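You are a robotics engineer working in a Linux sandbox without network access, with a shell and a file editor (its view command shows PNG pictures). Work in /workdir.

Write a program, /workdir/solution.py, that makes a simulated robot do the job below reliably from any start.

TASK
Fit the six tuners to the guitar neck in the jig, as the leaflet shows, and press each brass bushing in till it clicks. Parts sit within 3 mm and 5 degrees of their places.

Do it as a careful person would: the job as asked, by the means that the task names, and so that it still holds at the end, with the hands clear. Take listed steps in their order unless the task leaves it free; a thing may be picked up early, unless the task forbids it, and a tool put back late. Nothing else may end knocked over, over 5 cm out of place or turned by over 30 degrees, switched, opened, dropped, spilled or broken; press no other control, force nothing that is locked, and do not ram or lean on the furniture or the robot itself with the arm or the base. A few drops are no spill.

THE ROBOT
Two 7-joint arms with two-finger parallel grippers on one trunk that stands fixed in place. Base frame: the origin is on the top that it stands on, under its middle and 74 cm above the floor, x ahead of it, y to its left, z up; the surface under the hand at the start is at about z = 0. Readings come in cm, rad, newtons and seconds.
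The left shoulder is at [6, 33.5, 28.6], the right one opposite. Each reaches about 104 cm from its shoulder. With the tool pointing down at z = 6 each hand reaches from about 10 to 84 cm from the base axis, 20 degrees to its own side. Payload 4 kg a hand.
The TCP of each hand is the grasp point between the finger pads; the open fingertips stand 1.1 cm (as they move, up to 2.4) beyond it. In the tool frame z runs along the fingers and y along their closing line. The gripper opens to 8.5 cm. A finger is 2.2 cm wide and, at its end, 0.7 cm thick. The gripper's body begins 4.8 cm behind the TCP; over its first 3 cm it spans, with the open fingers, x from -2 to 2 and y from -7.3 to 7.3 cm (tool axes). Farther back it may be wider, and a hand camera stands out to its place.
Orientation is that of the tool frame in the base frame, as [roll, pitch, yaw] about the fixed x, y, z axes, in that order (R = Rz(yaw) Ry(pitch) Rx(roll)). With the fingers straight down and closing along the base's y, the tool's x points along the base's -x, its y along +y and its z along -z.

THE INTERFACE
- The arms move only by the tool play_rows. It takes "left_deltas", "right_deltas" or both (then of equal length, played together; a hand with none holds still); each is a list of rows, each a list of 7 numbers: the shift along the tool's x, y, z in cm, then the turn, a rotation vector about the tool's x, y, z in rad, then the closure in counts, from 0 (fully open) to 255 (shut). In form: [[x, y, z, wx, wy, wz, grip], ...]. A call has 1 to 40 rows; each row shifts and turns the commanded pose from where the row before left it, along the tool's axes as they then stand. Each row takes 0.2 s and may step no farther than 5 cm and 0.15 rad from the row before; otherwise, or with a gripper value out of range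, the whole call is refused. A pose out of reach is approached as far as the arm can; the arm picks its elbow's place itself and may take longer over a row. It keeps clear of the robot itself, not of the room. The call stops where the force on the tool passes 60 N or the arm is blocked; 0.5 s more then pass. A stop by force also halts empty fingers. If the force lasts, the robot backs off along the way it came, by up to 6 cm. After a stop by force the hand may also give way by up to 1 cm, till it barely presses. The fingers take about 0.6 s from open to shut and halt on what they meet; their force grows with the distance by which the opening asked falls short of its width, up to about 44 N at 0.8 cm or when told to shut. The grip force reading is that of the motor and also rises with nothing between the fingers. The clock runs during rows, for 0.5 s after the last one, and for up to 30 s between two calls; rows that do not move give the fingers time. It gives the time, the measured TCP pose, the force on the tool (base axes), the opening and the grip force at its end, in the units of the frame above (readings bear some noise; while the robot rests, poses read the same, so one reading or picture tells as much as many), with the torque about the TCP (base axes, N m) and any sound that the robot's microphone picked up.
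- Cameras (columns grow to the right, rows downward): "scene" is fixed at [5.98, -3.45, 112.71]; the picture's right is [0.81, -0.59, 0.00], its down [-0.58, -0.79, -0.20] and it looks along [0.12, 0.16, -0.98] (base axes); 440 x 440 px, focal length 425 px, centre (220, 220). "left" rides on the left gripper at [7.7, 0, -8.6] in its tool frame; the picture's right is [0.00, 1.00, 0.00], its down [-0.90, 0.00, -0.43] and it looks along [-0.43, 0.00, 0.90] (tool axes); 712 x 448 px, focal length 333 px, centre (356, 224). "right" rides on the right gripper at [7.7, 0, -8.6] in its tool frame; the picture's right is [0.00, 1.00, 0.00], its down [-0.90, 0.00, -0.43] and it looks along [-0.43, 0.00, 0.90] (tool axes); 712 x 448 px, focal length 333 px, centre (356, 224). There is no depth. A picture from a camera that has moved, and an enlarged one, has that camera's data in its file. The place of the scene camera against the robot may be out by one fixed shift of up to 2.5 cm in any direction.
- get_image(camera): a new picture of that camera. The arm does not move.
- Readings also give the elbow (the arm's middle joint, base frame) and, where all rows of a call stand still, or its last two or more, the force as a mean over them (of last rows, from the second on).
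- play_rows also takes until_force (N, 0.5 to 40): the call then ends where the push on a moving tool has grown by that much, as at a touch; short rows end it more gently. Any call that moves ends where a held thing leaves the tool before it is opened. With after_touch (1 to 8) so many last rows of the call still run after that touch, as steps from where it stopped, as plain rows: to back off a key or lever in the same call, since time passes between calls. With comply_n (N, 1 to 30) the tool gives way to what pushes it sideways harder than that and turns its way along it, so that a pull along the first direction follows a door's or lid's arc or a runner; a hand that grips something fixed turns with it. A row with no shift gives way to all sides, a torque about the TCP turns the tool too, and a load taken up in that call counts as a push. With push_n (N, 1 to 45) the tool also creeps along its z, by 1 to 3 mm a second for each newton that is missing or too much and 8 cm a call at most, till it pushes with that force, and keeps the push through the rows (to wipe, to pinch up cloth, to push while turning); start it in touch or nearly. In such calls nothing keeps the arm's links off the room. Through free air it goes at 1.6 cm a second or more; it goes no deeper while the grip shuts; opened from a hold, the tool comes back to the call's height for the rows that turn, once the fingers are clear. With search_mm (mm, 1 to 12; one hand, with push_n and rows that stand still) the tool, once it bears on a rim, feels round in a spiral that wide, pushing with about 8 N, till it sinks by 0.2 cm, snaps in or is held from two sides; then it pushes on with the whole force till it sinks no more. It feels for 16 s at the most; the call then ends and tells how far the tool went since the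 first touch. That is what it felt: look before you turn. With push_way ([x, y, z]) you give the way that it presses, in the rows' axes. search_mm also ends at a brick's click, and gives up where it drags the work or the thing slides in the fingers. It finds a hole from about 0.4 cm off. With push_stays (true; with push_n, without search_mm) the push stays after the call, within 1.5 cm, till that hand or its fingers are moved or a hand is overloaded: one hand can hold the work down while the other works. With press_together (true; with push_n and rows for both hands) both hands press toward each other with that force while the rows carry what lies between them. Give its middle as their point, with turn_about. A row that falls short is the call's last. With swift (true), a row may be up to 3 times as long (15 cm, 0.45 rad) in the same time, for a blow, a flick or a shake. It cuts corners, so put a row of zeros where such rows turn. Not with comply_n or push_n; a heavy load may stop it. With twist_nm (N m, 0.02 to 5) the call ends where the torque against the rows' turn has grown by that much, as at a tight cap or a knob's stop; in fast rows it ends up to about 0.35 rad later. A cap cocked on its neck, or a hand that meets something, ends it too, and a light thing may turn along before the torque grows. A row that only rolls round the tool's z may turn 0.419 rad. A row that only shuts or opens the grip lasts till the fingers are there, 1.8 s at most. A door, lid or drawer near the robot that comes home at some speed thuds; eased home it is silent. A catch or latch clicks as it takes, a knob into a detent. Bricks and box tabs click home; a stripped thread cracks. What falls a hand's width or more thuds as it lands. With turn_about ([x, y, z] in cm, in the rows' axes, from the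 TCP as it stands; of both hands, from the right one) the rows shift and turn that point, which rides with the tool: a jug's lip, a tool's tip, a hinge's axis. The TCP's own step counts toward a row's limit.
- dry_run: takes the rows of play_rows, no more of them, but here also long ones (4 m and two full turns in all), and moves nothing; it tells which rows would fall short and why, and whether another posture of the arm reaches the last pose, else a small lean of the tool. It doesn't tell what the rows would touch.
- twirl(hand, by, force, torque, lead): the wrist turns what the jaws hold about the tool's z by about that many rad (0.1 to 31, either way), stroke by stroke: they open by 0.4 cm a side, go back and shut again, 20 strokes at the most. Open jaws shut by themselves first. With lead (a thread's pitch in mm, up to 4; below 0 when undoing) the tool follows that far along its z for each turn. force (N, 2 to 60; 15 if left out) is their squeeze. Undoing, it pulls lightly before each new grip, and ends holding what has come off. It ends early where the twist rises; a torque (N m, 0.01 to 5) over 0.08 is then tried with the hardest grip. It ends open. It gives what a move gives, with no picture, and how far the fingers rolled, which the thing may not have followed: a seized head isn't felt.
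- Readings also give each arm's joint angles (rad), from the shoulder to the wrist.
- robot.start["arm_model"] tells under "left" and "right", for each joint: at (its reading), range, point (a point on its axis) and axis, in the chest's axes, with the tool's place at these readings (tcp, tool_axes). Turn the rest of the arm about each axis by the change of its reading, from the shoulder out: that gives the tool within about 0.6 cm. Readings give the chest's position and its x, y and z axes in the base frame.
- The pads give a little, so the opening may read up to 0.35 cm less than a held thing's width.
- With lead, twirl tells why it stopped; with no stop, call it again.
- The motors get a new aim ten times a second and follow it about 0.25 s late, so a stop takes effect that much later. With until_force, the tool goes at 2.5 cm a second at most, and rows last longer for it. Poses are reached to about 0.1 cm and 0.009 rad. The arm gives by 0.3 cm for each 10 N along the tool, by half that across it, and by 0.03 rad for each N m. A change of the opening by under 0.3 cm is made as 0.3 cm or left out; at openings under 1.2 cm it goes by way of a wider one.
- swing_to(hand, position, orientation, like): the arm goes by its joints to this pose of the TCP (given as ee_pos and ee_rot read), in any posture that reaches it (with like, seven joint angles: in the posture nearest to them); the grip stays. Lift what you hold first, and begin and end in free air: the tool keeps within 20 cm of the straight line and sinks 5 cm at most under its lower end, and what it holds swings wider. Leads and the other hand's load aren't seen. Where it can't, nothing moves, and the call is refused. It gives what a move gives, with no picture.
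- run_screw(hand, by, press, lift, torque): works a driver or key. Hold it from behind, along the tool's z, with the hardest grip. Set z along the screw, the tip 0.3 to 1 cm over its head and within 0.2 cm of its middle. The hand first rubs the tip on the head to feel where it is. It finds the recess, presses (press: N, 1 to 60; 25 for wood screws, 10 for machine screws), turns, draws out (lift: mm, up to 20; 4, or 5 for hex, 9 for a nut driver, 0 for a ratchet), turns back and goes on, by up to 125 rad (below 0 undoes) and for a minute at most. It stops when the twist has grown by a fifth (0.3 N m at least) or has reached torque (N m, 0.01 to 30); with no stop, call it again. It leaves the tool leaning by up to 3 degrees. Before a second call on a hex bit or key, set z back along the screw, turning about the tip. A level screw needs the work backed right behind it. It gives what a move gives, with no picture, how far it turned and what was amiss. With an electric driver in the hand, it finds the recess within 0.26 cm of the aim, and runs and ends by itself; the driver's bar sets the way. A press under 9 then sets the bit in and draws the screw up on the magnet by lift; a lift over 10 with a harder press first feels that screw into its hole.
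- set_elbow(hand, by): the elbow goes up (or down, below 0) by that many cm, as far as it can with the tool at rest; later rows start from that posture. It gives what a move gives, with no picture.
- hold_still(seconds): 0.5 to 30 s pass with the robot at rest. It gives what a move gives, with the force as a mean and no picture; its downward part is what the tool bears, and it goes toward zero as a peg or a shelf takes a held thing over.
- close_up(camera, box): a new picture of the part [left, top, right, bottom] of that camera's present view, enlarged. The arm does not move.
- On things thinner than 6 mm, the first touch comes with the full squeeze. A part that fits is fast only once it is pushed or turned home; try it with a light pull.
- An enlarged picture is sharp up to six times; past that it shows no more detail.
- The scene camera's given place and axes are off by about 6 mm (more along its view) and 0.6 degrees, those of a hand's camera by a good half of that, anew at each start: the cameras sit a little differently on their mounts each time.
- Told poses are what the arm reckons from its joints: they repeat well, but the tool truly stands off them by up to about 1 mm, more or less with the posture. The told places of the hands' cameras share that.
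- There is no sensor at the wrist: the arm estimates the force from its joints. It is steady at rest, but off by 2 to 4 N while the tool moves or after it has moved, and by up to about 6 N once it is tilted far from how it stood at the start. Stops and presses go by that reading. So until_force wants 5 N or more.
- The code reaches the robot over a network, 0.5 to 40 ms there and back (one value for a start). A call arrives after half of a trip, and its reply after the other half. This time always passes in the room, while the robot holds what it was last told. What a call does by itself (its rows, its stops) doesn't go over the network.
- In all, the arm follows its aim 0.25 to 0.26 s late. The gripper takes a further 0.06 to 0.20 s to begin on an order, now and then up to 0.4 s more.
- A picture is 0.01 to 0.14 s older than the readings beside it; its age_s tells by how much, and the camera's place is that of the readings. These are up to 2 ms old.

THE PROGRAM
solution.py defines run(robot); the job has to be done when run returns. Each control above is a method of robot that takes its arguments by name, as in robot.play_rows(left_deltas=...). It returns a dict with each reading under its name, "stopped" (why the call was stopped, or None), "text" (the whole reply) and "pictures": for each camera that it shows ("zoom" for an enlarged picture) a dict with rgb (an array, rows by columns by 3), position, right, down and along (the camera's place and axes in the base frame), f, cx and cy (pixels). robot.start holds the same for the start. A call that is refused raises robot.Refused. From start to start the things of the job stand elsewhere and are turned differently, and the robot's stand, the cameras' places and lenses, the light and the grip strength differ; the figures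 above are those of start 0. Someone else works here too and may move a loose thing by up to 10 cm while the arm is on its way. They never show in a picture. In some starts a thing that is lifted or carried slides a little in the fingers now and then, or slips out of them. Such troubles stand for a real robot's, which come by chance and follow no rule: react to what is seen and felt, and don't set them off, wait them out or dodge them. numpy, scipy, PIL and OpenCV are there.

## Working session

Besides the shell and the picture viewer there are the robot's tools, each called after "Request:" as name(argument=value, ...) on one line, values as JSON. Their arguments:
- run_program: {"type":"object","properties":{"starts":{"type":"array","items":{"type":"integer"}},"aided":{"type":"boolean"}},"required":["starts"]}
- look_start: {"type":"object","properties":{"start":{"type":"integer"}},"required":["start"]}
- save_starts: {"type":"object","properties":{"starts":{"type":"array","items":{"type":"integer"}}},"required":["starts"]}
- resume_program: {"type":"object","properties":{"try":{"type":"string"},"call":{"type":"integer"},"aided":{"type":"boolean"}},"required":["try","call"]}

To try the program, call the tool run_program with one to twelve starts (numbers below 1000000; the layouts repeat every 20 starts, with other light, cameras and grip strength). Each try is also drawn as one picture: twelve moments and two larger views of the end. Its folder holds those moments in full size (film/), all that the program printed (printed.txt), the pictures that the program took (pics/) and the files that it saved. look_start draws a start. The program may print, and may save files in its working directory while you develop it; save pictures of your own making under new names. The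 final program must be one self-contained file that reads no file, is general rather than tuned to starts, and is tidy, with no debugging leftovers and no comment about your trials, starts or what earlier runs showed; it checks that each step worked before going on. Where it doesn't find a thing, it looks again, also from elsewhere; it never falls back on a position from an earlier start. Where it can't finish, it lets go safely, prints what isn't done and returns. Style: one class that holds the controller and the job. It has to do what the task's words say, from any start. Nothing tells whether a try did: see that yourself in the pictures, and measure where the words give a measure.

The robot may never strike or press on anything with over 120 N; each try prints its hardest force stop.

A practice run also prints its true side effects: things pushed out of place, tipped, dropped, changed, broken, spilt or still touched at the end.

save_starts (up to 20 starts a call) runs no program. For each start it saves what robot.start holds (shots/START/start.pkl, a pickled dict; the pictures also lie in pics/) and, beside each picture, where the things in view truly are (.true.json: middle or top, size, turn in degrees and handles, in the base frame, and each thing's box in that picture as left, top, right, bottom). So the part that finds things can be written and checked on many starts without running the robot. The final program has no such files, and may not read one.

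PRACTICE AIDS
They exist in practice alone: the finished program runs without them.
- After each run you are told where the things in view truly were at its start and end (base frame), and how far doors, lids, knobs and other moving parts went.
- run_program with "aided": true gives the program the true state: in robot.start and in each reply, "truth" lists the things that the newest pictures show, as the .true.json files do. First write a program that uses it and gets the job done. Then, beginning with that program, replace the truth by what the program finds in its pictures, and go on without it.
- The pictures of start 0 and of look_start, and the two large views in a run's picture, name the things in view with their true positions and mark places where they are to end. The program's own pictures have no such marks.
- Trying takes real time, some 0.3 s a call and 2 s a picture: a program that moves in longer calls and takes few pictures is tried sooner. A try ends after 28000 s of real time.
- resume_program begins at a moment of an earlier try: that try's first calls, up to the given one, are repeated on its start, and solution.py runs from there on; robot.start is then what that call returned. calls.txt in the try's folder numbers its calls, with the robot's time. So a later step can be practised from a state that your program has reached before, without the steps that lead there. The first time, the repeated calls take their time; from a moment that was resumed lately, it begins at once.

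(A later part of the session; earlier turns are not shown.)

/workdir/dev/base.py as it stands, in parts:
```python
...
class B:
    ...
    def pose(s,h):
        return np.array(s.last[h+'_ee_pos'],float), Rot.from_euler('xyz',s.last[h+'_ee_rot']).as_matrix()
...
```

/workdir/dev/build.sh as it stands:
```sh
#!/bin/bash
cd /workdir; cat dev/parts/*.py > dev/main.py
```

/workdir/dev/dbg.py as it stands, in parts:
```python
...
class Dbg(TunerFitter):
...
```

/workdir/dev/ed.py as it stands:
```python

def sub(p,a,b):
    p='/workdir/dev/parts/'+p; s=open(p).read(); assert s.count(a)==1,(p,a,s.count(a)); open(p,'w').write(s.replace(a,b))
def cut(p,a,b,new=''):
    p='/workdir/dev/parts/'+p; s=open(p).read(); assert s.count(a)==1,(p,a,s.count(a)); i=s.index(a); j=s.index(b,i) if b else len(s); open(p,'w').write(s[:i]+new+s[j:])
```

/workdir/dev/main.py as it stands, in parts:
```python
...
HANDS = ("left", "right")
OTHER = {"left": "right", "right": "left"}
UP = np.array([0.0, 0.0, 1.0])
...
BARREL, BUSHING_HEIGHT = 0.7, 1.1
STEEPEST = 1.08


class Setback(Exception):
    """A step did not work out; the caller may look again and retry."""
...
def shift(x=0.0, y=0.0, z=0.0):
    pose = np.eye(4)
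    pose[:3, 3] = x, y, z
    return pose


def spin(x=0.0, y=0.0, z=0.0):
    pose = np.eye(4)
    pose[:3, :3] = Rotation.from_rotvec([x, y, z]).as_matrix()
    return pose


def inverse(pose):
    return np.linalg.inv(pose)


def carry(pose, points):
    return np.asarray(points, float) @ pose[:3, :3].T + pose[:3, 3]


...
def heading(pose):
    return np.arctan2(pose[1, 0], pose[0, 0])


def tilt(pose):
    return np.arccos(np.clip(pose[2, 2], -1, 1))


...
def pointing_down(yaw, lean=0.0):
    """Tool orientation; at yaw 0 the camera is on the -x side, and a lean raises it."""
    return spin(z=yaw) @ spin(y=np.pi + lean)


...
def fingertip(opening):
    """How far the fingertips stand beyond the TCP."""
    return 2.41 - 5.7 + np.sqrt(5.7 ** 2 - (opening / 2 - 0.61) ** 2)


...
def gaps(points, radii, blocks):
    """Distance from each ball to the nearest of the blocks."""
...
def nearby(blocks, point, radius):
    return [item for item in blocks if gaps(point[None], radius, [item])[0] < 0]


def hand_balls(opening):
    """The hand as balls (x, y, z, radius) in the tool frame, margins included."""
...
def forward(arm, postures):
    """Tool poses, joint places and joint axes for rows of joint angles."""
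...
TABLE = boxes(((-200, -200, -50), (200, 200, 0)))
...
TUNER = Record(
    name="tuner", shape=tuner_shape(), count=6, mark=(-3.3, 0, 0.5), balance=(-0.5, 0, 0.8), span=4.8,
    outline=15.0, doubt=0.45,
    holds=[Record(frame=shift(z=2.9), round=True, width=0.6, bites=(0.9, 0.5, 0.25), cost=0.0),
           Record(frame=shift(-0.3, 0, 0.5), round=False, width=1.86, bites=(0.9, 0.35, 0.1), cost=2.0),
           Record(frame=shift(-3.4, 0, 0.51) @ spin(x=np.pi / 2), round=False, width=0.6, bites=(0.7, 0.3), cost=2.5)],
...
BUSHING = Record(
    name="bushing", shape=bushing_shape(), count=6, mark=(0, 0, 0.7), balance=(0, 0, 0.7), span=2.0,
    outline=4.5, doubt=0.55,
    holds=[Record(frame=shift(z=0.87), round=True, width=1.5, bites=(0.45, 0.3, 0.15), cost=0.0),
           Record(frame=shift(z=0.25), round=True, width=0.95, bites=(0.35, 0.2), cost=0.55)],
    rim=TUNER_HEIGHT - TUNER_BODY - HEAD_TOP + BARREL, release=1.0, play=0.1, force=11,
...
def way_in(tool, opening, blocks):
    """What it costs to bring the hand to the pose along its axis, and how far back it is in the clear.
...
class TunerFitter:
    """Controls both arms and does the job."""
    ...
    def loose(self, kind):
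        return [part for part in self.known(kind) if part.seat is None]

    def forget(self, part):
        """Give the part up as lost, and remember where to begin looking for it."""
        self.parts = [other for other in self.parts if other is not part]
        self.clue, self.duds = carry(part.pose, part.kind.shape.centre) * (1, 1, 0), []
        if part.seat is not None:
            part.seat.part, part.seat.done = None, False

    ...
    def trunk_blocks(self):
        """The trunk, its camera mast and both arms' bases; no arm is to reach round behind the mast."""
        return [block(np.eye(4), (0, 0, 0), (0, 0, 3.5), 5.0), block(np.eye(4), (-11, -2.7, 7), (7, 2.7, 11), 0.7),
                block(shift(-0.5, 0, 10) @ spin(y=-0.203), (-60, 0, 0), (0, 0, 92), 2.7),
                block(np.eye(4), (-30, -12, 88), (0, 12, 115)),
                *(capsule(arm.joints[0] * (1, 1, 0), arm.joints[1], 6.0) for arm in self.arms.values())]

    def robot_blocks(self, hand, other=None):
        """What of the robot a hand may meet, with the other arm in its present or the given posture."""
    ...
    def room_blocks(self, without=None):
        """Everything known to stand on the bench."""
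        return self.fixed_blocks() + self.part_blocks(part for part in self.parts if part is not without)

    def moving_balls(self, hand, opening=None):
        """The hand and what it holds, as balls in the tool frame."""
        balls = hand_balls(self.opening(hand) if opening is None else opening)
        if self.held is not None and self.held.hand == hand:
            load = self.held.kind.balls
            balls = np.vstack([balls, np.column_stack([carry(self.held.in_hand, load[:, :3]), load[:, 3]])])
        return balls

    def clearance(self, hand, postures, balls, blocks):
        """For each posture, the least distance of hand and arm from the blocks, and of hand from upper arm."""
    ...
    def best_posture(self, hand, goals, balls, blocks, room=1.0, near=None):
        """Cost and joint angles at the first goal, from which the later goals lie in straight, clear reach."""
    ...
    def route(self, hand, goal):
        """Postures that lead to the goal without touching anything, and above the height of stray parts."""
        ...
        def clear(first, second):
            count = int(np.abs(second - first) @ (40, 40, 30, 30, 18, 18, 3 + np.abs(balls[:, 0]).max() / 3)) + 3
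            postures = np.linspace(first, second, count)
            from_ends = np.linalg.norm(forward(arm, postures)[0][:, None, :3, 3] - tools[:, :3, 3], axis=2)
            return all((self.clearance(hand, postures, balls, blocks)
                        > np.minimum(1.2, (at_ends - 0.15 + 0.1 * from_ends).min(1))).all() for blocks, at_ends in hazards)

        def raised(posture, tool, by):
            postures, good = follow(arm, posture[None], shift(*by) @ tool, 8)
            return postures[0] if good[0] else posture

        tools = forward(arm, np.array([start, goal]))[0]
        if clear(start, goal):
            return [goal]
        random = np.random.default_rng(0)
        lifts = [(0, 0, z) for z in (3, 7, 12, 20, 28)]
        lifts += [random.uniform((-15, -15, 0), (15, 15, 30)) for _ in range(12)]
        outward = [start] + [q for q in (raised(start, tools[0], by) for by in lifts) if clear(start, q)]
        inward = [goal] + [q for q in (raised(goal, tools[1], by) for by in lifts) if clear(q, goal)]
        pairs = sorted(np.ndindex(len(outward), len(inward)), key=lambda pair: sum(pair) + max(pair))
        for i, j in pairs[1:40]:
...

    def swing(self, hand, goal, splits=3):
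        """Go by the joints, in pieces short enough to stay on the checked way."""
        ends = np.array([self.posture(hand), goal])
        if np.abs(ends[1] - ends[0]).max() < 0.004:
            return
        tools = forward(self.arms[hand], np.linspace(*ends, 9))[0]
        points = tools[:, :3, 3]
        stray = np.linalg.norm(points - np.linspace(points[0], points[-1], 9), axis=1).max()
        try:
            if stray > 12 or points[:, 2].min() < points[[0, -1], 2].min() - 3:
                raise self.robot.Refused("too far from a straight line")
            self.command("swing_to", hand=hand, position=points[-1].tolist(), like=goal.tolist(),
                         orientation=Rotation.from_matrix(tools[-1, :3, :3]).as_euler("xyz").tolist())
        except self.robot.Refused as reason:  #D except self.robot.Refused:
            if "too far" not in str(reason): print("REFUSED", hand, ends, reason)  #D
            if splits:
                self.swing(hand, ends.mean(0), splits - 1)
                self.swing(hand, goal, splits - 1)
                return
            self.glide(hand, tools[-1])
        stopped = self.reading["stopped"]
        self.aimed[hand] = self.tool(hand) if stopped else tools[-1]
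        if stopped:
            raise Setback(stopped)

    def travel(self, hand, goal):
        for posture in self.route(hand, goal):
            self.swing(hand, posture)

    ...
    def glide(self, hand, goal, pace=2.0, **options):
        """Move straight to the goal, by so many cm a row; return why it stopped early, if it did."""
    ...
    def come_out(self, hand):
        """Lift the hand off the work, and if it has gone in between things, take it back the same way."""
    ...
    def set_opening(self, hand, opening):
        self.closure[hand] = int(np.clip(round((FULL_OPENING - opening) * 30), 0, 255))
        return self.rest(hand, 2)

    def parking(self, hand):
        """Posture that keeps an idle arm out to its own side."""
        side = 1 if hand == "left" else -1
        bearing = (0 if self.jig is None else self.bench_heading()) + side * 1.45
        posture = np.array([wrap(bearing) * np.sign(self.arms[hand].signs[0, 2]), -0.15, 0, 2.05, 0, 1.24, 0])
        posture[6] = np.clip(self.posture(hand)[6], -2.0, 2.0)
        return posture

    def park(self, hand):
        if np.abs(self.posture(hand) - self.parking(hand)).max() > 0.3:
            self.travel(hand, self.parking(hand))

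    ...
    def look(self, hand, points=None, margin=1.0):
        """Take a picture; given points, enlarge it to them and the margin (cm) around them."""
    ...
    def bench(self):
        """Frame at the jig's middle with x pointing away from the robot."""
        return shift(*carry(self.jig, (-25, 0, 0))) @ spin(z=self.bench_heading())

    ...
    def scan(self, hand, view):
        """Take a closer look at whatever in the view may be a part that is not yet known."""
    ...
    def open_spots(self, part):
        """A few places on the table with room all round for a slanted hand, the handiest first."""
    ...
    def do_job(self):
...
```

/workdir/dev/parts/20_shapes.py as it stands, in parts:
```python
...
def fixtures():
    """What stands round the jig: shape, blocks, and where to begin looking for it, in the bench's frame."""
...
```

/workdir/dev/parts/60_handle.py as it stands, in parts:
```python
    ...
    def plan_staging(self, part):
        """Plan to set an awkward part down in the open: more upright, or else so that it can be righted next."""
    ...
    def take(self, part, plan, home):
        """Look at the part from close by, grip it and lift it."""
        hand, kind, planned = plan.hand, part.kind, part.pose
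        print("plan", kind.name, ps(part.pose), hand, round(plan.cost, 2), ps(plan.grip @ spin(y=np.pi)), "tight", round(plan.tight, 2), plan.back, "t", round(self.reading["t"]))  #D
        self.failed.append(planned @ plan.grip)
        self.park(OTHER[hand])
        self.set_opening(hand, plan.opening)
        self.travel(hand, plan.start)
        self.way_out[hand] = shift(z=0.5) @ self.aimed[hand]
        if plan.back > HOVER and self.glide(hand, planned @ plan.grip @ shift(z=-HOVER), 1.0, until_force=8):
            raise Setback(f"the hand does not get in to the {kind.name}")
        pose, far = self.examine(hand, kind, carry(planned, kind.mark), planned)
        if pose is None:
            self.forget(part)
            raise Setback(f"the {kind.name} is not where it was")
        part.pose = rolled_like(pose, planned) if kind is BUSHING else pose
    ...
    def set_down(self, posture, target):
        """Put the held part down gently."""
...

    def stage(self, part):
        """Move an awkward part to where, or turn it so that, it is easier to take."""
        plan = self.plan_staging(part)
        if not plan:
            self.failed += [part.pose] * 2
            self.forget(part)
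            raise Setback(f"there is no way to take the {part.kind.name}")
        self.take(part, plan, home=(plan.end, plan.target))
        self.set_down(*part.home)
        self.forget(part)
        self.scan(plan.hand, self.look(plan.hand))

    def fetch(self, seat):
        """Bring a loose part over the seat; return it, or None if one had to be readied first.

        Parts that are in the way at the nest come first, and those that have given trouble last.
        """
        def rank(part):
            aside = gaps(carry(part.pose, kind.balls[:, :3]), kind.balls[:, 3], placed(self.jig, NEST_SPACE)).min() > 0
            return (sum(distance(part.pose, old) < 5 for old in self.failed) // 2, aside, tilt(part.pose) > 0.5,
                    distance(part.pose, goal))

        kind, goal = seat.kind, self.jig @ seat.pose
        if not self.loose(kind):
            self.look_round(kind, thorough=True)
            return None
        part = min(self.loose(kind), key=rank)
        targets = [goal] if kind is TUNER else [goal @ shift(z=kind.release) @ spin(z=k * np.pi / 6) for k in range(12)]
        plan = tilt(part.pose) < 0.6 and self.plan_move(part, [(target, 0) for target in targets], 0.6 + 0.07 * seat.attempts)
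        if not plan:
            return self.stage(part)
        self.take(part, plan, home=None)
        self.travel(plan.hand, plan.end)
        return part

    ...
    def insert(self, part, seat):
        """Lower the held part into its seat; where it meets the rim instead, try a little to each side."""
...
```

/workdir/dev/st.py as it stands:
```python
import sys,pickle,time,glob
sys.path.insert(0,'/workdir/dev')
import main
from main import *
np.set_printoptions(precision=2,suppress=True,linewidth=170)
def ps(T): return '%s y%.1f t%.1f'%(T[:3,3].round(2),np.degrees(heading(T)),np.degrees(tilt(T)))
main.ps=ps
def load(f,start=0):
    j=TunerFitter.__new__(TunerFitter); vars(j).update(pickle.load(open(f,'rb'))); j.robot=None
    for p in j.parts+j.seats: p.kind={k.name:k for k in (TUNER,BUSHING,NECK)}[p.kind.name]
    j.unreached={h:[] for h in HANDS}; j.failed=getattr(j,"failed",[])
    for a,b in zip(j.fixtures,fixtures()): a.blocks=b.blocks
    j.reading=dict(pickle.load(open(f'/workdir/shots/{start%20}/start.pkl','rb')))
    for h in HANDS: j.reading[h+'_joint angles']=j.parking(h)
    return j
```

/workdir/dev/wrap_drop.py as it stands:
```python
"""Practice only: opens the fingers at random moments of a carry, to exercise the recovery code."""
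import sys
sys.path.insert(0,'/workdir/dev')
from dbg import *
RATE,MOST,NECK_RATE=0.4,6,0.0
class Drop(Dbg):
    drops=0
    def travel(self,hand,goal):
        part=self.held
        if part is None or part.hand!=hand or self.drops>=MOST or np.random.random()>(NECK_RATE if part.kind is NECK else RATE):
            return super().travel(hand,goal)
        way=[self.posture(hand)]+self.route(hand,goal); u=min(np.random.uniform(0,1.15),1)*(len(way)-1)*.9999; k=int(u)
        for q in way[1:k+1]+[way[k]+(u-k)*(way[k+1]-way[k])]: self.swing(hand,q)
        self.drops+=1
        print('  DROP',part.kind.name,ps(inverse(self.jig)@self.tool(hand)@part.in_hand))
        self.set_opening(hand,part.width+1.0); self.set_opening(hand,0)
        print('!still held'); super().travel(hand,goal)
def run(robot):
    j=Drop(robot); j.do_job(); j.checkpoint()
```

Request:
resume_program(try="035_start1", call=406)

```text
start 1: the program ran to its end; ended at 1366 s after 65 calls; force stops 0; side effects: none; picture: runs/037_start1/film.png
truly, at the start (base frame, cm): fretted guitar neck middle [55.4, -12.7, 1.4], turned -45.0 degrees; tuner middle [10.9, 18.9, 1.9], turned -26.0 degrees; tuner middle [18.0, -17.1, 1.9], turned 71.0 degrees; tuner middle [23.3, 6.5, 1.9], turned 145.0 degrees; tuner middle [16.8, 10.7, 1.9], turned 9.0 degrees; tuner middle [26.4, 15.4, 1.9], turned -164.0 degrees; tuner middle [25.1, 24.2, 1.9], turned -162.0 degrees; brass bushing middle [42.8, 9.2, 0.6], turned -118.0 degrees; brass bushing middle [47.4, -14.3, 0.6], turned 108.0 degrees; brass bushing middle [24.4, -18.0, 0.6], turned 64.0 degrees; brass bushing middle [32.5, -30.4, 0.6], turned -78.0 degrees; brass bushing middle [36.6, -39.0, 0.6], turned 171.0 degrees;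 brass bushing middle [50.0, -39.0, 0.6], turned 38.0 degrees; leaflet middle [65.5, 6.0, 13.3], turned -45.0 degrees; nut blanks carton middle [37.6, 33.4, 4.2], turned -48.0 degrees
truly, at the end (base frame, cm): fretted guitar neck middle [55.4, -12.6, 1.4], turned -45.0 degrees; tuner middle [34.6, -4.9, 3.9], turned 135.0 degrees; tuner middle [29.3, -10.3, 3.9], turned -45.0 degrees; tuner middle [26.6, -7.3, 3.9], turned -45.0 degrees; tuner middle [25.6, 9.1, 1.0], turned 106.0 degrees; tuner middle [23.9, -4.4, 3.9], turned -45.0 degrees; tuner middle [31.7, -2.3, 3.9], turned 135.0 degrees; brass bushing middle [42.8, 9.2, 0.6], turned -118.0 degrees; brass bushing middle [47.4, -14.3, 0.6], turned 108.0 degrees; brass bushing middle [24.4, -18.0, 0.6], turned 64.0 degrees; brass bushing middle [32.5, -30.4, 0.6], turned -78.0 degrees; brass bushing middle [36.6, -39.0, 0.6], turned 171.0 degrees; brass bushing middle [50.0, -39.0, 0.6], turned 38.0 degrees; nut blanks carton middle [37.6, 33.4, 4.2], turned -48.0 degrees; leaflet middle [65.5, 6.0, 13.3], turned -45.0 degrees
! stopped in row 8 (right hand): the force on the tool changed by as much as was asked; the commanded pose now lies on the row's line, as far along as the tool got
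! tip 1.8599999999999994 [ 0.1 -0.2  0. ]
! tip 1.8499999999999996 [-1.2 -2.3  9.2]
! None [ 2.3 -1.6  9.9] 1.8599999999999994
! [ 2.97 -5.51  0.94] y-172.2 t90.1 -> [ 6.7  -5.6   0.94] y-172.3 t89.9
! stopped in row 8 (right hand): the force on the tool changed by as much as was asked; the commanded pose now lies on the row's line, as far along as the tool got
! tip 1.88 [0.1 0.2 0.1]
! tip 1.87 [-1.  -2.1  8.8]
! None [-0.5 -0.9 10.1] 1.87
! [ 6.7  -5.6   0.94] y-172.3 t89.9 -> [10.53 -5.67  0.94] y-172.2 t89.9
```

```bash
cd /workdir; cat > /tmp/e.py <<'E'
from ed import *
cut('60_handle.py','    def stage(self, part):','    def fetch(self, seat):','''    def plan_drag(self, part):
        """Choose how to slide a part that is hemmed in, under the shut fingertips, to where there is more room."""
        room = self.room_blocks(without=part)
        close = nearby(room[len(TABLE):] + self.trunk_blocks(), part.pose[:3, 3], 45)
        points, top = carry(part.pose, part.kind.shape.edges[::5, :3]), carry(part.pose, part.kind.balance)
        top[2] = points[np.linalg.norm((points - top)[:, :2], axis=1) < 0.9, 2].max()
        lengths, turns = np.arange(0, 12.1, 0.5), heading(self.jig) + np.arange(24) * np.pi / 12
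        slides = np.array([carry(spin(z=turn), np.outer(lengths, (1, 0, 0))) for turn in turns])
        free = np.minimum.accumulate(gaps(points + slides[:, :, None] + 0.2 * UP, 0, close).min(2), axis=1)
        gain = np.minimum(gaps(carry(part.pose, part.kind.holds[0].frame[:3, 3]) + slides, 0, close), 4) - 0.08 * lengths
        gain[(free < min(free[0, 0], 0.1) - 0.2) | (lengths < 1)] = -np.inf
        tools = [shift(*top) @ pointing_down(turn, lean) @ shift(aside, 0, -fingertip(0))
                 for lean in (0, 0.2, -0.2, 0.4, -0.4) for aside in (0, 0.7, -0.7) for turn in turns]
        tools = [tool for tool in tools if way_in(tool, 0, close)[0] < 1.5]
        for k in np.argsort(-gain.max(1))[:8]:
            slide = slides[k, gain[k].argmax()]
            for tool in tools if slide.any() else ():
                along = [shift(*share * slide) @ tool for share in np.linspace(0, 1, int(np.linalg.norm(slide)) + 2)]
                if all(way_in(pose, 0, close)[0] < 1.5 for pose in along):
                    goals = tool @ shift(z=-way_in(tool, 0, close)[1]), tool, along[-1]
                    options = [(start, hand) for hand in HANDS if (start := self.best_posture(
                        hand, goals, hand_balls(0), room + self.robot_blocks(hand, self.parking(OTHER[hand])), 0.8))]
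                    if options:
                        (_, start), hand = min(options, key=lambda option: option[0][0])
                        return Record(hand=hand, start=start, tool=tool, slide=shift(*slide))
        return None

    def drag(self, part):
        """Press lightly on the part and slide it into the open."""
        plan = self.plan_drag(part)
        self.failed.append(part.pose)
        self.forget(part)
        if not plan:
            self.failed.append(part.pose)
            raise Setback(f"there is no way to take the {part.kind.name}")
        hand = plan.hand
        print("plan drag", part.kind.name, ps(part.pose), hand, plan.slide[:2, 3].round(1), ps(plan.tool), "t", round(self.reading["t"]))  #D
        self.park(OTHER[hand])
        self.set_opening(hand, 0)
        self.travel(hand, plan.start)
        self.way_out[hand] = shift(z=0.5) @ self.aimed[hand]
        if self.glide(hand, shift(z=0.8) @ plan.tool, 1.0, until_force=8):
            raise Setback(f"the hand does not get in to the {part.kind.name}")
        if not self.glide(hand, shift(z=-0.4) @ plan.tool, 0.15, until_force=6):
            raise Setback(f"the {part.kind.name} is not where it was")
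        print("  touch", ps(inverse(plan.tool) @ self.tool(hand)))  #D
        self.glide(hand, shift(z=-0.22) @ self.aimed[hand])
        self.glide(hand, plan.slide @ self.aimed[hand], 0.4, until_force=15)
        print("  slid", ps(inverse(plan.slide @ plan.tool) @ self.tool(hand)), self.reading[hand + "_contact_force"])  #D
        self.way_out[hand], self.clue = plan.slide @ self.way_out[hand], carry(plan.slide, self.clue)
        self.come_out(hand)

    def stage(self, part):
        """Move an awkward part to where, or turn it so that, it is easier to take."""
        plan = self.plan_staging(part)
        if not plan:
            return self.drag(part)
        self.take(part, plan, home=(plan.end, plan.target))
        self.set_down(*part.home)
        self.forget(part)
        self.scan(plan.hand, self.look(plan.hand))

''')
E
dev/pd /tmp/e.py; sh dev/build.sh; cat > /tmp/t.py <<'E'
from st import *
for f,s in ((sorted(glob.glob('runs/035_start4/t06*.state'))[0][5:-6],4),('035_start5/t1090',5),('035_start1/t0471',1)):
    j=load(f'runs/{f}.state',s); j.failed=[]
    for part in j.loose(TUNER)+j.loose(BUSHING):
        if tilt(part.pose)>.6:
            t=time.time(); plan=j.plan_drag(part)
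            print(f,part.kind.name,ps(inverse(j.jig)@part.pose),'->',plan and '%s %s %s'%(plan.hand,ps(inverse(j.jig)@plan.tool),plan.slide[:3,3]@j.jig[:3,:3]),'%.0fs'%(time.time()-t))
E
dev/pd /tmp/t.py
```

```text
035_start4/t0667 tuner [ 6.61 -6.63  0.95] y-138.8 t90.5 -> left [ 7.52 -6.9   4.26] y-180.0 t180.0 [3.86 1.04 0.  ] 1s
035_start4/t0667 tuner [ 3.56 -6.54  0.94] y35.9 t89.9 -> left [ 3.63 -7.48  4.24] y-180.0 t180.0 [-1.41  1.41  0.  ] 1s
035_start4/t0667 bushing [-27.82   7.18   1.1 ] y-90.0 t179.9 -> left [-27.82   7.18   3.49] y-180.0 t180.0 [ 0.71 -0.71  0.  ] 1s
035_start5/t1090 bushing [-1.91  6.52  0.45] y43.8 t67.0 -> None 1s
035_start5/t1090 bushing [-40.14  26.62   0.65] y176.5 t75.0 -> right [-40.1   27.3    4.01] y180.0 t180.0 [1. 0. 0.] 1s
035_start5/t1090 bushing [-6.5  11.14  1.1 ] y-134.9 t180.0 -> left [-6.5  11.14  3.49] y180.0 t180.0 [2. 0. 0.] 1s
035_start1/t0471 tuner [-12.49  -9.44   0.69] y52.7 t45.8 -> left [-12.71  -9.18   4.82] y180.0 t180.0 [ 1. -0.  0.] 2s
035_start1/t0471 tuner [ 3.01 -5.55  0.94] y-172.3 t90.1 -> left [ 3.61 -6.27  4.25] y180.0 t180.0 [9. 0. 0.] 2s
```

```bash
cd /workdir; cat > /tmp/e.py <<'E'
from ed import *
cut('60_handle.py','        tools = [shift(*top) @ pointing_down(turn, lean)','    def drag(self, part):','''        tools = [(shift(*top) @ pointing_down(turn, lean) @ shift(aside, finger, -fingertip(opening)), opening)
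                 for lean in (0, 0.2, -0.2, 0.4, -0.4) for opening, finger in ((0, 0), (3.3, 1.95), (3.3, -1.95))
                 for aside in (0, 0.7, -0.7) for turn in turns]
        tools = [item for item in tools if way_in(*item, close)[0] < 1.5]
        for k in np.argsort(-gain.max(1))[:8]:
            slide = slides[k, gain[k].argmax()]
            for tool, opening in tools if slide.any() else ():
                along = [shift(*share * slide) @ tool for share in np.linspace(0, 1, int(np.linalg.norm(slide)) + 2)]
                if all(way_in(pose, opening, close)[0] < 1.5 for pose in along):
                    goals = tool @ shift(z=-way_in(tool, opening, close)[1]), tool, along[-1]
                    options = [(start, hand) for hand in HANDS if (start := self.best_posture(
                        hand, goals, hand_balls(opening), room + self.robot_blocks(hand, self.parking(OTHER[hand])), 0.8))]
                    if options:
                        (_, start), hand = min(options, key=lambda option: option[0][0])
                        return Record(hand=hand, start=start, tool=tool, opening=opening, slide=shift(*slide))
        return None

''')
sub('60_handle.py','''        self.set_opening(hand, 0)
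        self.travel(hand, plan.start)''','''        self.set_opening(hand, plan.opening)
        self.travel(hand, plan.start)''')
sub('60_handle.py','under the shut fingertips,','under the fingertips,')
E
dev/pd /tmp/e.py; sh dev/build.sh; dev/pd /tmp/t.py | grep "6.52"; cat > dev/wrap_go.py <<'E'
import sys
sys.path.insert(0,'/workdir/dev')
from dbg import *
def go(robot,state):
    j=Dbg.load(robot,sorted(glob.glob('/workdir/runs/'+state))[-1])
    for a,b in zip(j.fixtures,fixtures()): a.blocks=b.blocks
    j.failed=[]; j.duds=[]; j.unreached={h:[] for h in HANDS}
    for s in j.seats: s.attempts=0
    j.prepare=lambda:True
    return j
E
cat > solution.py <<'E'
import sys
sys.path.insert(0,'/workdir/dev')
from wrap_go import *
def run(robot):
    j=go(robot,'035_start5/*.state'); j.clue=np.array([25.9,-10.2,0])
    for s in j.seats: s.attempts=14
    j.do_job()
E
```

```text
035_start5/t1090 bushing [-1.91  6.52  0.45] y43.8 t67.0 -> left [0.24 7.23 3.85] y105.0 t180.0 [-0.  4.  0.] 2s
```

Request:
resume_program(try="035_start5", call=700)

```text
start 5: the program crashed; ended at 1479 s after 0 calls; force stops 0; side effects: tn bush2 on the floor; picture: runs/038_start5/film.png
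truly, at the start (base frame, cm): fretted guitar neck middle [56.5, -16.2, 1.4], turned -44.0 degrees; tuner middle [27.2, 21.7, 1.9], turned -33.0 degrees; tuner middle [13.7, 8.7, 1.9], turned 158.0 degrees; tuner middle [45.8, 21.1, 1.9], turned -109.0 degrees; tuner middle [11.3, -16.1, 1.9], turned 8.0 degrees; tuner middle [28.7, 12.8, 1.9], turned 173.0 degrees; tuner middle [21.8, 15.6, 1.9], turned -10.0 degrees; brass bushing middle [14.3, -22.4, 0.6], turned 38.0 degrees; brass bushing middle [29.7, -33.0, 0.6], turned 44.0 degrees; brass bushing middle [25.9, -14.9, 0.6], turned 19.0 degrees; brass bushing middle [19.6, -28.4, 0.6], turned 115.0 degrees; brass bushing middle [44.3, -35.3, 1.4], turned -140.0 degrees; brass bushing middle [23.2, -18.2, 0.6], turned 135.0 degrees; leaflet middle [65.9, 0.3, 13.3], turned -48.0 degrees; nut blanks carton middle [37.6, 33.4, 4.2], turned -48.0 degrees
truly, at the end (base frame, cm): fretted guitar neck middle [46.5, -22.2, 4.5], turned -45.0 degrees; tuner middle [34.7, -5.0, 3.9], turned 135.0 degrees; tuner middle [26.6, -7.4, 3.9], turned -45.0 degrees; tuner middle [31.7, -2.3, 3.9], turned 136.0 degrees; tuner middle [28.7, 0.4, 3.9], turned 135.0 degrees; tuner middle [29.3, -10.3, 3.9], turned -45.0 degrees; tuner middle [23.9, -4.4, 3.9], turned -45.0 degrees; brass bushing middle [25.9, -10.2, 0.6], turned 43.0 degrees; brass bushing middle [27.7, -6.3, 4.4], turned 68.0 degrees; brass bushing middle [30.4, -9.2, 4.4], turned 171.0 degrees; brass bushing middle [25.0, -3.3, 4.4], turned -64.0 degrees; brass bushing middle [33.6, -6.1, 4.4], turned -77.0 degrees; fret wire carton middle [24.9, 46.1, 4.2], turned -43.0 degrees
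Traceback (most recent call last):
  File "solution.py", line 7, in run
    j.do_job()
    ~~~~~~~~^^
  File "/workdir/dev/main.py", line 1864, in do_job
    self.assemble()
    ~~~~~~~~~~~~~^^
  File "/workdir/dev/main.py", line 1852, in assemble
    self.checkpoint()  #D
    ~~~~~~~~~~~~~~~^^
  File "/workdir/dev/dbg.py", line 29, in checkpoint
    def checkpoint(self): self.save_state('t%04d'%self.reading['t'])
                          ~~~~~~~~~~~~~~~^^^^^^^^^^^^^^^^^^^^^^^^^^^
  File "/workdir/dev/dbg.py", line 28, in save_state
    pickle.dump(d,open(name+'.state','wb')); print('  state',name,'t',self.reading['t'])
    ~~~~~~~~~~~^^^^^^^^^^^^^^^^^^^^^^^^^^^^
AttributeError: Can't get local object 'go.<locals>.<lambda>'
```

```bash
cd /workdir; sed -i 's/    j.prepare=lambda:True/    Dbg.prepare=lambda self:True/' dev/wrap_go.py
```

```text
(no output)
```

Request:
resume_program(try="035_start5", call=700)

```text
start 5: the program ran to its end; ended at 1736 s after 81 calls; force stops 0; side effects: tn bush2 on the floor; picture: runs/039_start5/film.png
truly, at the start (base frame, cm): fretted guitar neck middle [56.5, -16.2, 1.4], turned -44.0 degrees; tuner middle [27.2, 21.7, 1.9], turned -33.0 degrees; tuner middle [13.7, 8.7, 1.9], turned 158.0 degrees; tuner middle [45.8, 21.1, 1.9], turned -109.0 degrees; tuner middle [11.3, -16.1, 1.9], turned 8.0 degrees; tuner middle [28.7, 12.8, 1.9], turned 173.0 degrees; tuner middle [21.8, 15.6, 1.9], turned -10.0 degrees; brass bushing middle [14.3, -22.4, 0.6], turned 38.0 degrees; brass bushing middle [29.7, -33.0, 0.6], turned 44.0 degrees; brass bushing middle [25.9, -14.9, 0.6], turned 19.0 degrees; brass bushing middle [19.6, -28.4, 0.6], turned 115.0 degrees; brass bushing middle [44.3, -35.3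, 1.4], turned -140.0 degrees; brass bushing middle [23.2, -18.2, 0.6], turned 135.0 degrees; leaflet middle [65.9, 0.3, 13.3], turned -48.0 degrees; nut blanks carton middle [37.6, 33.4, 4.2], turned -48.0 degrees
truly, at the end (base frame, cm): fretted guitar neck middle [46.5, -22.2, 4.5], turned -45.0 degrees; tuner middle [26.6, -7.4, 3.9], turned -45.0 degrees; tuner middle [31.7, -2.3, 3.9], turned 136.0 degrees; tuner middle [28.7, 0.4, 3.9], turned 135.0 degrees; tuner middle [29.3, -10.3, 3.9], turned -45.0 degrees; tuner middle [23.9, -4.4, 3.9], turned -45.0 degrees; brass bushing middle [38.3, -52.1, 0.6], turned -10.0 degrees; brass bushing middle [27.7, -6.3, 4.4], turned 68.0 degrees; brass bushing middle [30.4, -9.2, 4.4], turned 171.0 degrees; brass bushing middle [25.0, -3.3, 4.4], turned -64.0 degrees; brass bushing middle [33.6, -6.1, 4.4], turned -77.0 degrees
Setback: the bushing is not where it was.
Setback: no clear way for the left arm.
Not done: bushing (far row, place 2), bushing (far row, place 3)
```

```bash
cd /workdir; grep -v "state\|examine.* 0\.[0-3]" runs/039_start5/log.txt | cut -c1-150 | head -40
```

```text
plan drag bushing [ 25.88 -10.7    0.45] y179.0 t67.0 left [-2.8 -2.8] [23.85 -9.69  3.85] y-120.1 t180.0 t 1524
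Setback: the bushing is not where it was.
     at 1548.8
  151 examine [ 25.88 -10.73   0.45] y179.1 t67.0 0.82
plan drag bushing [ 25.88 -10.73   0.45] y179.1 t67.0 left [-2.8 -2.8] [23.85 -9.71  3.85] y-120.1 t180.0 t 1573
  touch [ 0.01 -0.04  0.12] y-0.0 t0.2
  slid [ 0.02 -0.06  0.37] y-0.0 t0.2 [0.5, -0.5, 0.9]
  152 examine [ 26.5  -13.51   1.1 ] y0.0 t180.0 0.77
plan bushing [ 26.5  -13.51   1.1 ] y0.0 t180.0 left 9.83 [-0.29  0.5  -1.91] y-60.0 t156.0 tight 0.0 6.0 t 1645
  153 examine [ 26.49 -13.5    1.1 ] y0.0 t180.0 0.65
  154 near [ 26.48 -13.5    1.1 ] y0.0 t180.0 0.67
  grip 0.88 [ 0.04 -0.01 -0.03] y-0.0 t0.2
  set down [ 38.32 -52.28   1.27] y6.7 t101.5
  155 examine [ 38.27 -51.52   0.45] y-0.6 t67.0 0.86
Setback: no clear way for the left arm.
     at 1725.3
Not done: bushing (far row, place 2), bushing (far row, place 3)
```

```bash
cd /workdir; tail -8 runs/039_start5/log.txt | cut -c1-150; tail -12 runs/039_start5/calls.txt | tr '\n' ';'; cat > /tmp/t.py <<'E'
from st import *
j=load(sorted(glob.glob('runs/039_start5/t164*.state'))[0],5); j.failed=[]
part=[p for p in j.loose(BUSHING)][0]; plan=j.plan_staging(part); print(plan.hand,plan.end,ps(plan.target),[s.round() for s in j.open_spots(part)])
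j.reading['left_joint angles']=plan.end; j.reading['left_opening']=1.7; j.forget(part)
goal=j.parking('left'); print(goal)
Q=np.linspace(plan.end,goal,15)
for name,b in (('room',j.room_blocks()),('trunk',j.trunk_blocks()),('robot',j.robot_blocks('left'))): print(name,j.clearance('left',Q,j.moving_balls('left'),b))
print(j.route('left',goal))
E
dev/pd /tmp/t.py
```

```text
  153 examine [ 26.49 -13.5    1.1 ] y0.0 t180.0 0.65
  154 near [ 26.48 -13.5    1.1 ] y0.0 t180.0 0.67
  grip 0.88 [ 0.04 -0.01 -0.03] y-0.0 t0.2
  set down [ 38.32 -52.28   1.27] y6.7 t101.5
  155 examine [ 38.27 -51.52   0.45] y-0.6 t67.0 0.86
Setback: no clear way for the left arm.
     at 1725.3
Not done: bushing (far row, place 2), bushing (far row, place 3)
770 1711.7 s swing_to;771 1714.3 s swing_to;772 1716.8 s swing_to;773 1718.2 s swing_to;774 1719.4 s play_rows;775 1722.2 s play_rows;776 1723.3 s play_rows;777 1724.6 s play_rows;778 1725.3 s play_rows;779 1725.3 s get_image;780 1725.4 s close_up;781 1735.9 s play_rows;left [ 0.98  1.25 -0.25  0.87 -0.87  0.33  1.35] [ 38.25 -52.22   0.95] y6.8 t102.0 [array([ 38., -52.,   0.]), array([ 19., -16.,   0.]), array([ 49., -59.,   0.]), array([19., 14.,  0.]), array([ 32., -42.,   0.])]
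[-2.23 -0.15  0.    2.05  0.    1.24  1.35]
room [  6.14   5.22   7.94  -2.78  -9.6  -13.89 -13.05 -12.93 -14.93 -13.75 -13.33  -9.08   0.26   9.66  10.5 ]
trunk [2.57 2.48 2.38 2.27 2.17 2.09 2.02 1.99 1.98 2.   2.04 2.09 2.15 2.2  2.24]
robot [2.57 2.48 2.38 2.27 2.17 2.09 2.02 1.99 1.98 2.   2.04 2.09 2.15 2.2  2.24]Traceback (most recent call last):
  File "/tmp/t.py", line 8, in <module>
    print(j.route('left',goal))
          ~~~~~~~^^^^^^^^^^^^^
  File "/workdir/dev/main.py", line 1009, in route
    raise Setback(f"no clear way for the {hand} arm")
main.Setback: no clear way for the left arm
```

```bash
cd /workdir; cp dev/main.py /tmp/main_old.py; cat > /tmp/e.py <<'E'
from ed import *
cut('40_motion.py','        tools = forward(arm, np.array([start, goal]))[0]\n','    def swing(self','''        def nearest(tree, posture):
            return min(tree, key=lambda way: np.linalg.norm((way[-1] - posture) * JOINT_WEIGHTS))

        def shortened(way):
            for k in range(len(way) - 1, 1, -1):
                if clear(way[0], way[k]):
                    return [way[k], *shortened(way[k:])]
            return way[1:2] and [way[1], *shortened(way[1:])]

        tools = forward(arm, np.array([start, goal]))[0]
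        if clear(start, goal):
            return [goal]
        random = np.random.default_rng(len(self.unreached[hand]))
        lifts = [(0, 0, z) for z in (3, 7, 12, 20, 28)]
        lifts += [random.uniform((-15, -15, 0), (15, 15, 30)) for _ in range(12)]
        outward, inward = ([[end]] + [[end, q] for q in (raised(end, tool, by) for by in lifts) if clear(end, q)]
                           for end, tool in zip((start, goal), tools))
        for i, j in sorted(np.ndindex(len(outward), len(inward)), key=lambda pair: sum(pair) + max(pair))[1:40]:
            if clear(outward[i][-1], inward[j][-1]):
                return outward[i][1:] + inward[j][::-1]
        for tree in (outward, inward) * 400:
            wish = start + random.random(7) * (goal - start) + random.normal(0, 0.5, 7)
            wish = np.clip(wish, arm.limits[:, 0] + 0.1, arm.limits[:, 1] - 0.1)
            way = nearest(tree, wish)
            via = way[-1] + (wish - way[-1]) * min(1, 0.5 / np.linalg.norm((wish - way[-1]) * JOINT_WEIGHTS))
            if forward(arm, via[None])[0][0, 2, 2] < -0.3 and clear(way[-1], via):
                tree.append(way + [via])
                first, second = nearest(outward, via), nearest(inward, via)
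                if clear(first[-1], second[-1]):
                    return shortened(first + second[::-1])
        self.unreached[hand].append(goal)
        raise Setback(f"no clear way for the {hand} arm")

''')
sub('40_motion.py','''            count = int(np.abs(second - first) @ (40, 40, 30, 30, 18, 18, 3 + np.abs(balls[:, 0]).max() / 3)) + 3
''','''            steps = np.abs(second - first)
            count = int(40 * steps @ JOINT_WEIGHTS + steps[6] * np.abs(balls[:, 0]).max() / 3) + 3
''')
sub('10_head.py','STEEPEST = 1.08\n','STEEPEST = 1.08\nJOINT_WEIGHTS = np.array([1, 1, 0.75, 0.75, 0.45, 0.45, 0.075])\n')
sub('60_handle.py','''        if not self.glide(hand, shift(z=-0.4) @ plan.tool, 0.15, until_force=6):
            raise Setback(f"the {part.kind.name} is not where it was")
        print("  touch", ps(inverse(plan.tool) @ self.tool(hand)))  #D
        self.glide(hand, shift(z=-0.22) @ self.aimed[hand])
''','''        if self.glide(hand, shift(z=-0.4) @ plan.tool, 0.15, until_force=6):
            self.glide(hand, shift(z=-0.2) @ self.aimed[hand])
        print("  touch", ps(inverse(plan.tool) @ self.tool(hand)), self.reading[hand + "_contact_force"])  #D
''')
E
dev/pd /tmp/e.py; sh dev/build.sh; dev/pd /tmp/t.py | tail -3; cat > /tmp/t3.py <<'E'
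from st import *
sys.path.insert(0,'/tmp'); import main_old
rng=np.random.default_rng(int(sys.argv[1]))
for f,s in (('035_start5/t1090',5),('035_start4/t0468',4)):
    j=load(f'runs/{f}.state',s); B=j.bench(); j.held=None; res=[]
    def pick(hand):
        while True:
            T=B@shift(rng.uniform(-35,30),rng.uniform(-55,65),3)@pointing_down(rng.uniform(0,7),rng.uniform(0,1.05))@shift(z=-6)
            o=j.best_posture(hand,[T],hand_balls(2),j.room_blocks()+j.robot_blocks(hand),.8)
            if o: return o[1]
    for i in range(40):
        hand=HANDS[i%2]
        for h in HANDS: j.reading[h+'_joint angles']=j.parking(h); j.reading[h+'_opening']=2; j.unreached[h]=[]
        a=pick(hand); b=pick(hand) if i%4<2 else j.parking(hand); j.reading[hand+'_joint angles']=a; row=[]
        for fn,E in ((main_old.TunerFitter.route,main_old.Setback),(TunerFitter.route,Setback)):
            t=time.time()
            try: n=len(fn(j,hand,b))
            except E: n=0
            row.append('%d/%.0f'%(n,time.time()-t))
        if row[0]!=row[1] or row[0][0]=='0': res.append(' '.join(row))
    print(f,res)
E
dev/pd /tmp/t3.py 0 & dev/pd /tmp/t3.py 1; wait
```

```text
trunk [2.57 2.48 2.38 2.27 2.17 2.09 2.02 1.99 1.98 2.   2.04 2.09 2.15 2.2  2.24]
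robot [2.57 2.48 2.38 2.27 2.17 2.09 2.02 1.99 1.98 2.   2.04 2.09 2.15 2.2  2.24]
[array([-0.41,  0.35, -0.75,  1.8 , -0.44,  0.71,  1.47]), array([-0.74, -0.19, -0.37,  2.24, -0.18,  0.98,  1.45]), array([-2.23, -0.15,  0.  ,  2.05,  0.  ,  1.24,  1.35])]
035_start5/t1090 ['4/2 3/5', '4/3 2/8', '4/7 3/6', '4/4 3/6', '4/6 4/8', '4/3 3/7', '4/8 4/10', '4/3 2/5', '4/3 3/7', '4/6 4/8']
035_start4/t0468 ['2/0 2/1']
035_start5/t1090 ['4/3 3/8', '4/4 2/6', '0/9 2/9', '4/6 3/6', '4/2 3/2', '4/7 3/13', '4/2 3/4', '4/7 3/9', '4/5 3/8', '0/10 3/7', '4/3 3/8']
035_start4/t0468 ['4/6 3/5']
```

```bash
cd /workdir; cp dev/wrap_drop.py solution.py
```

```text
(no output)
```

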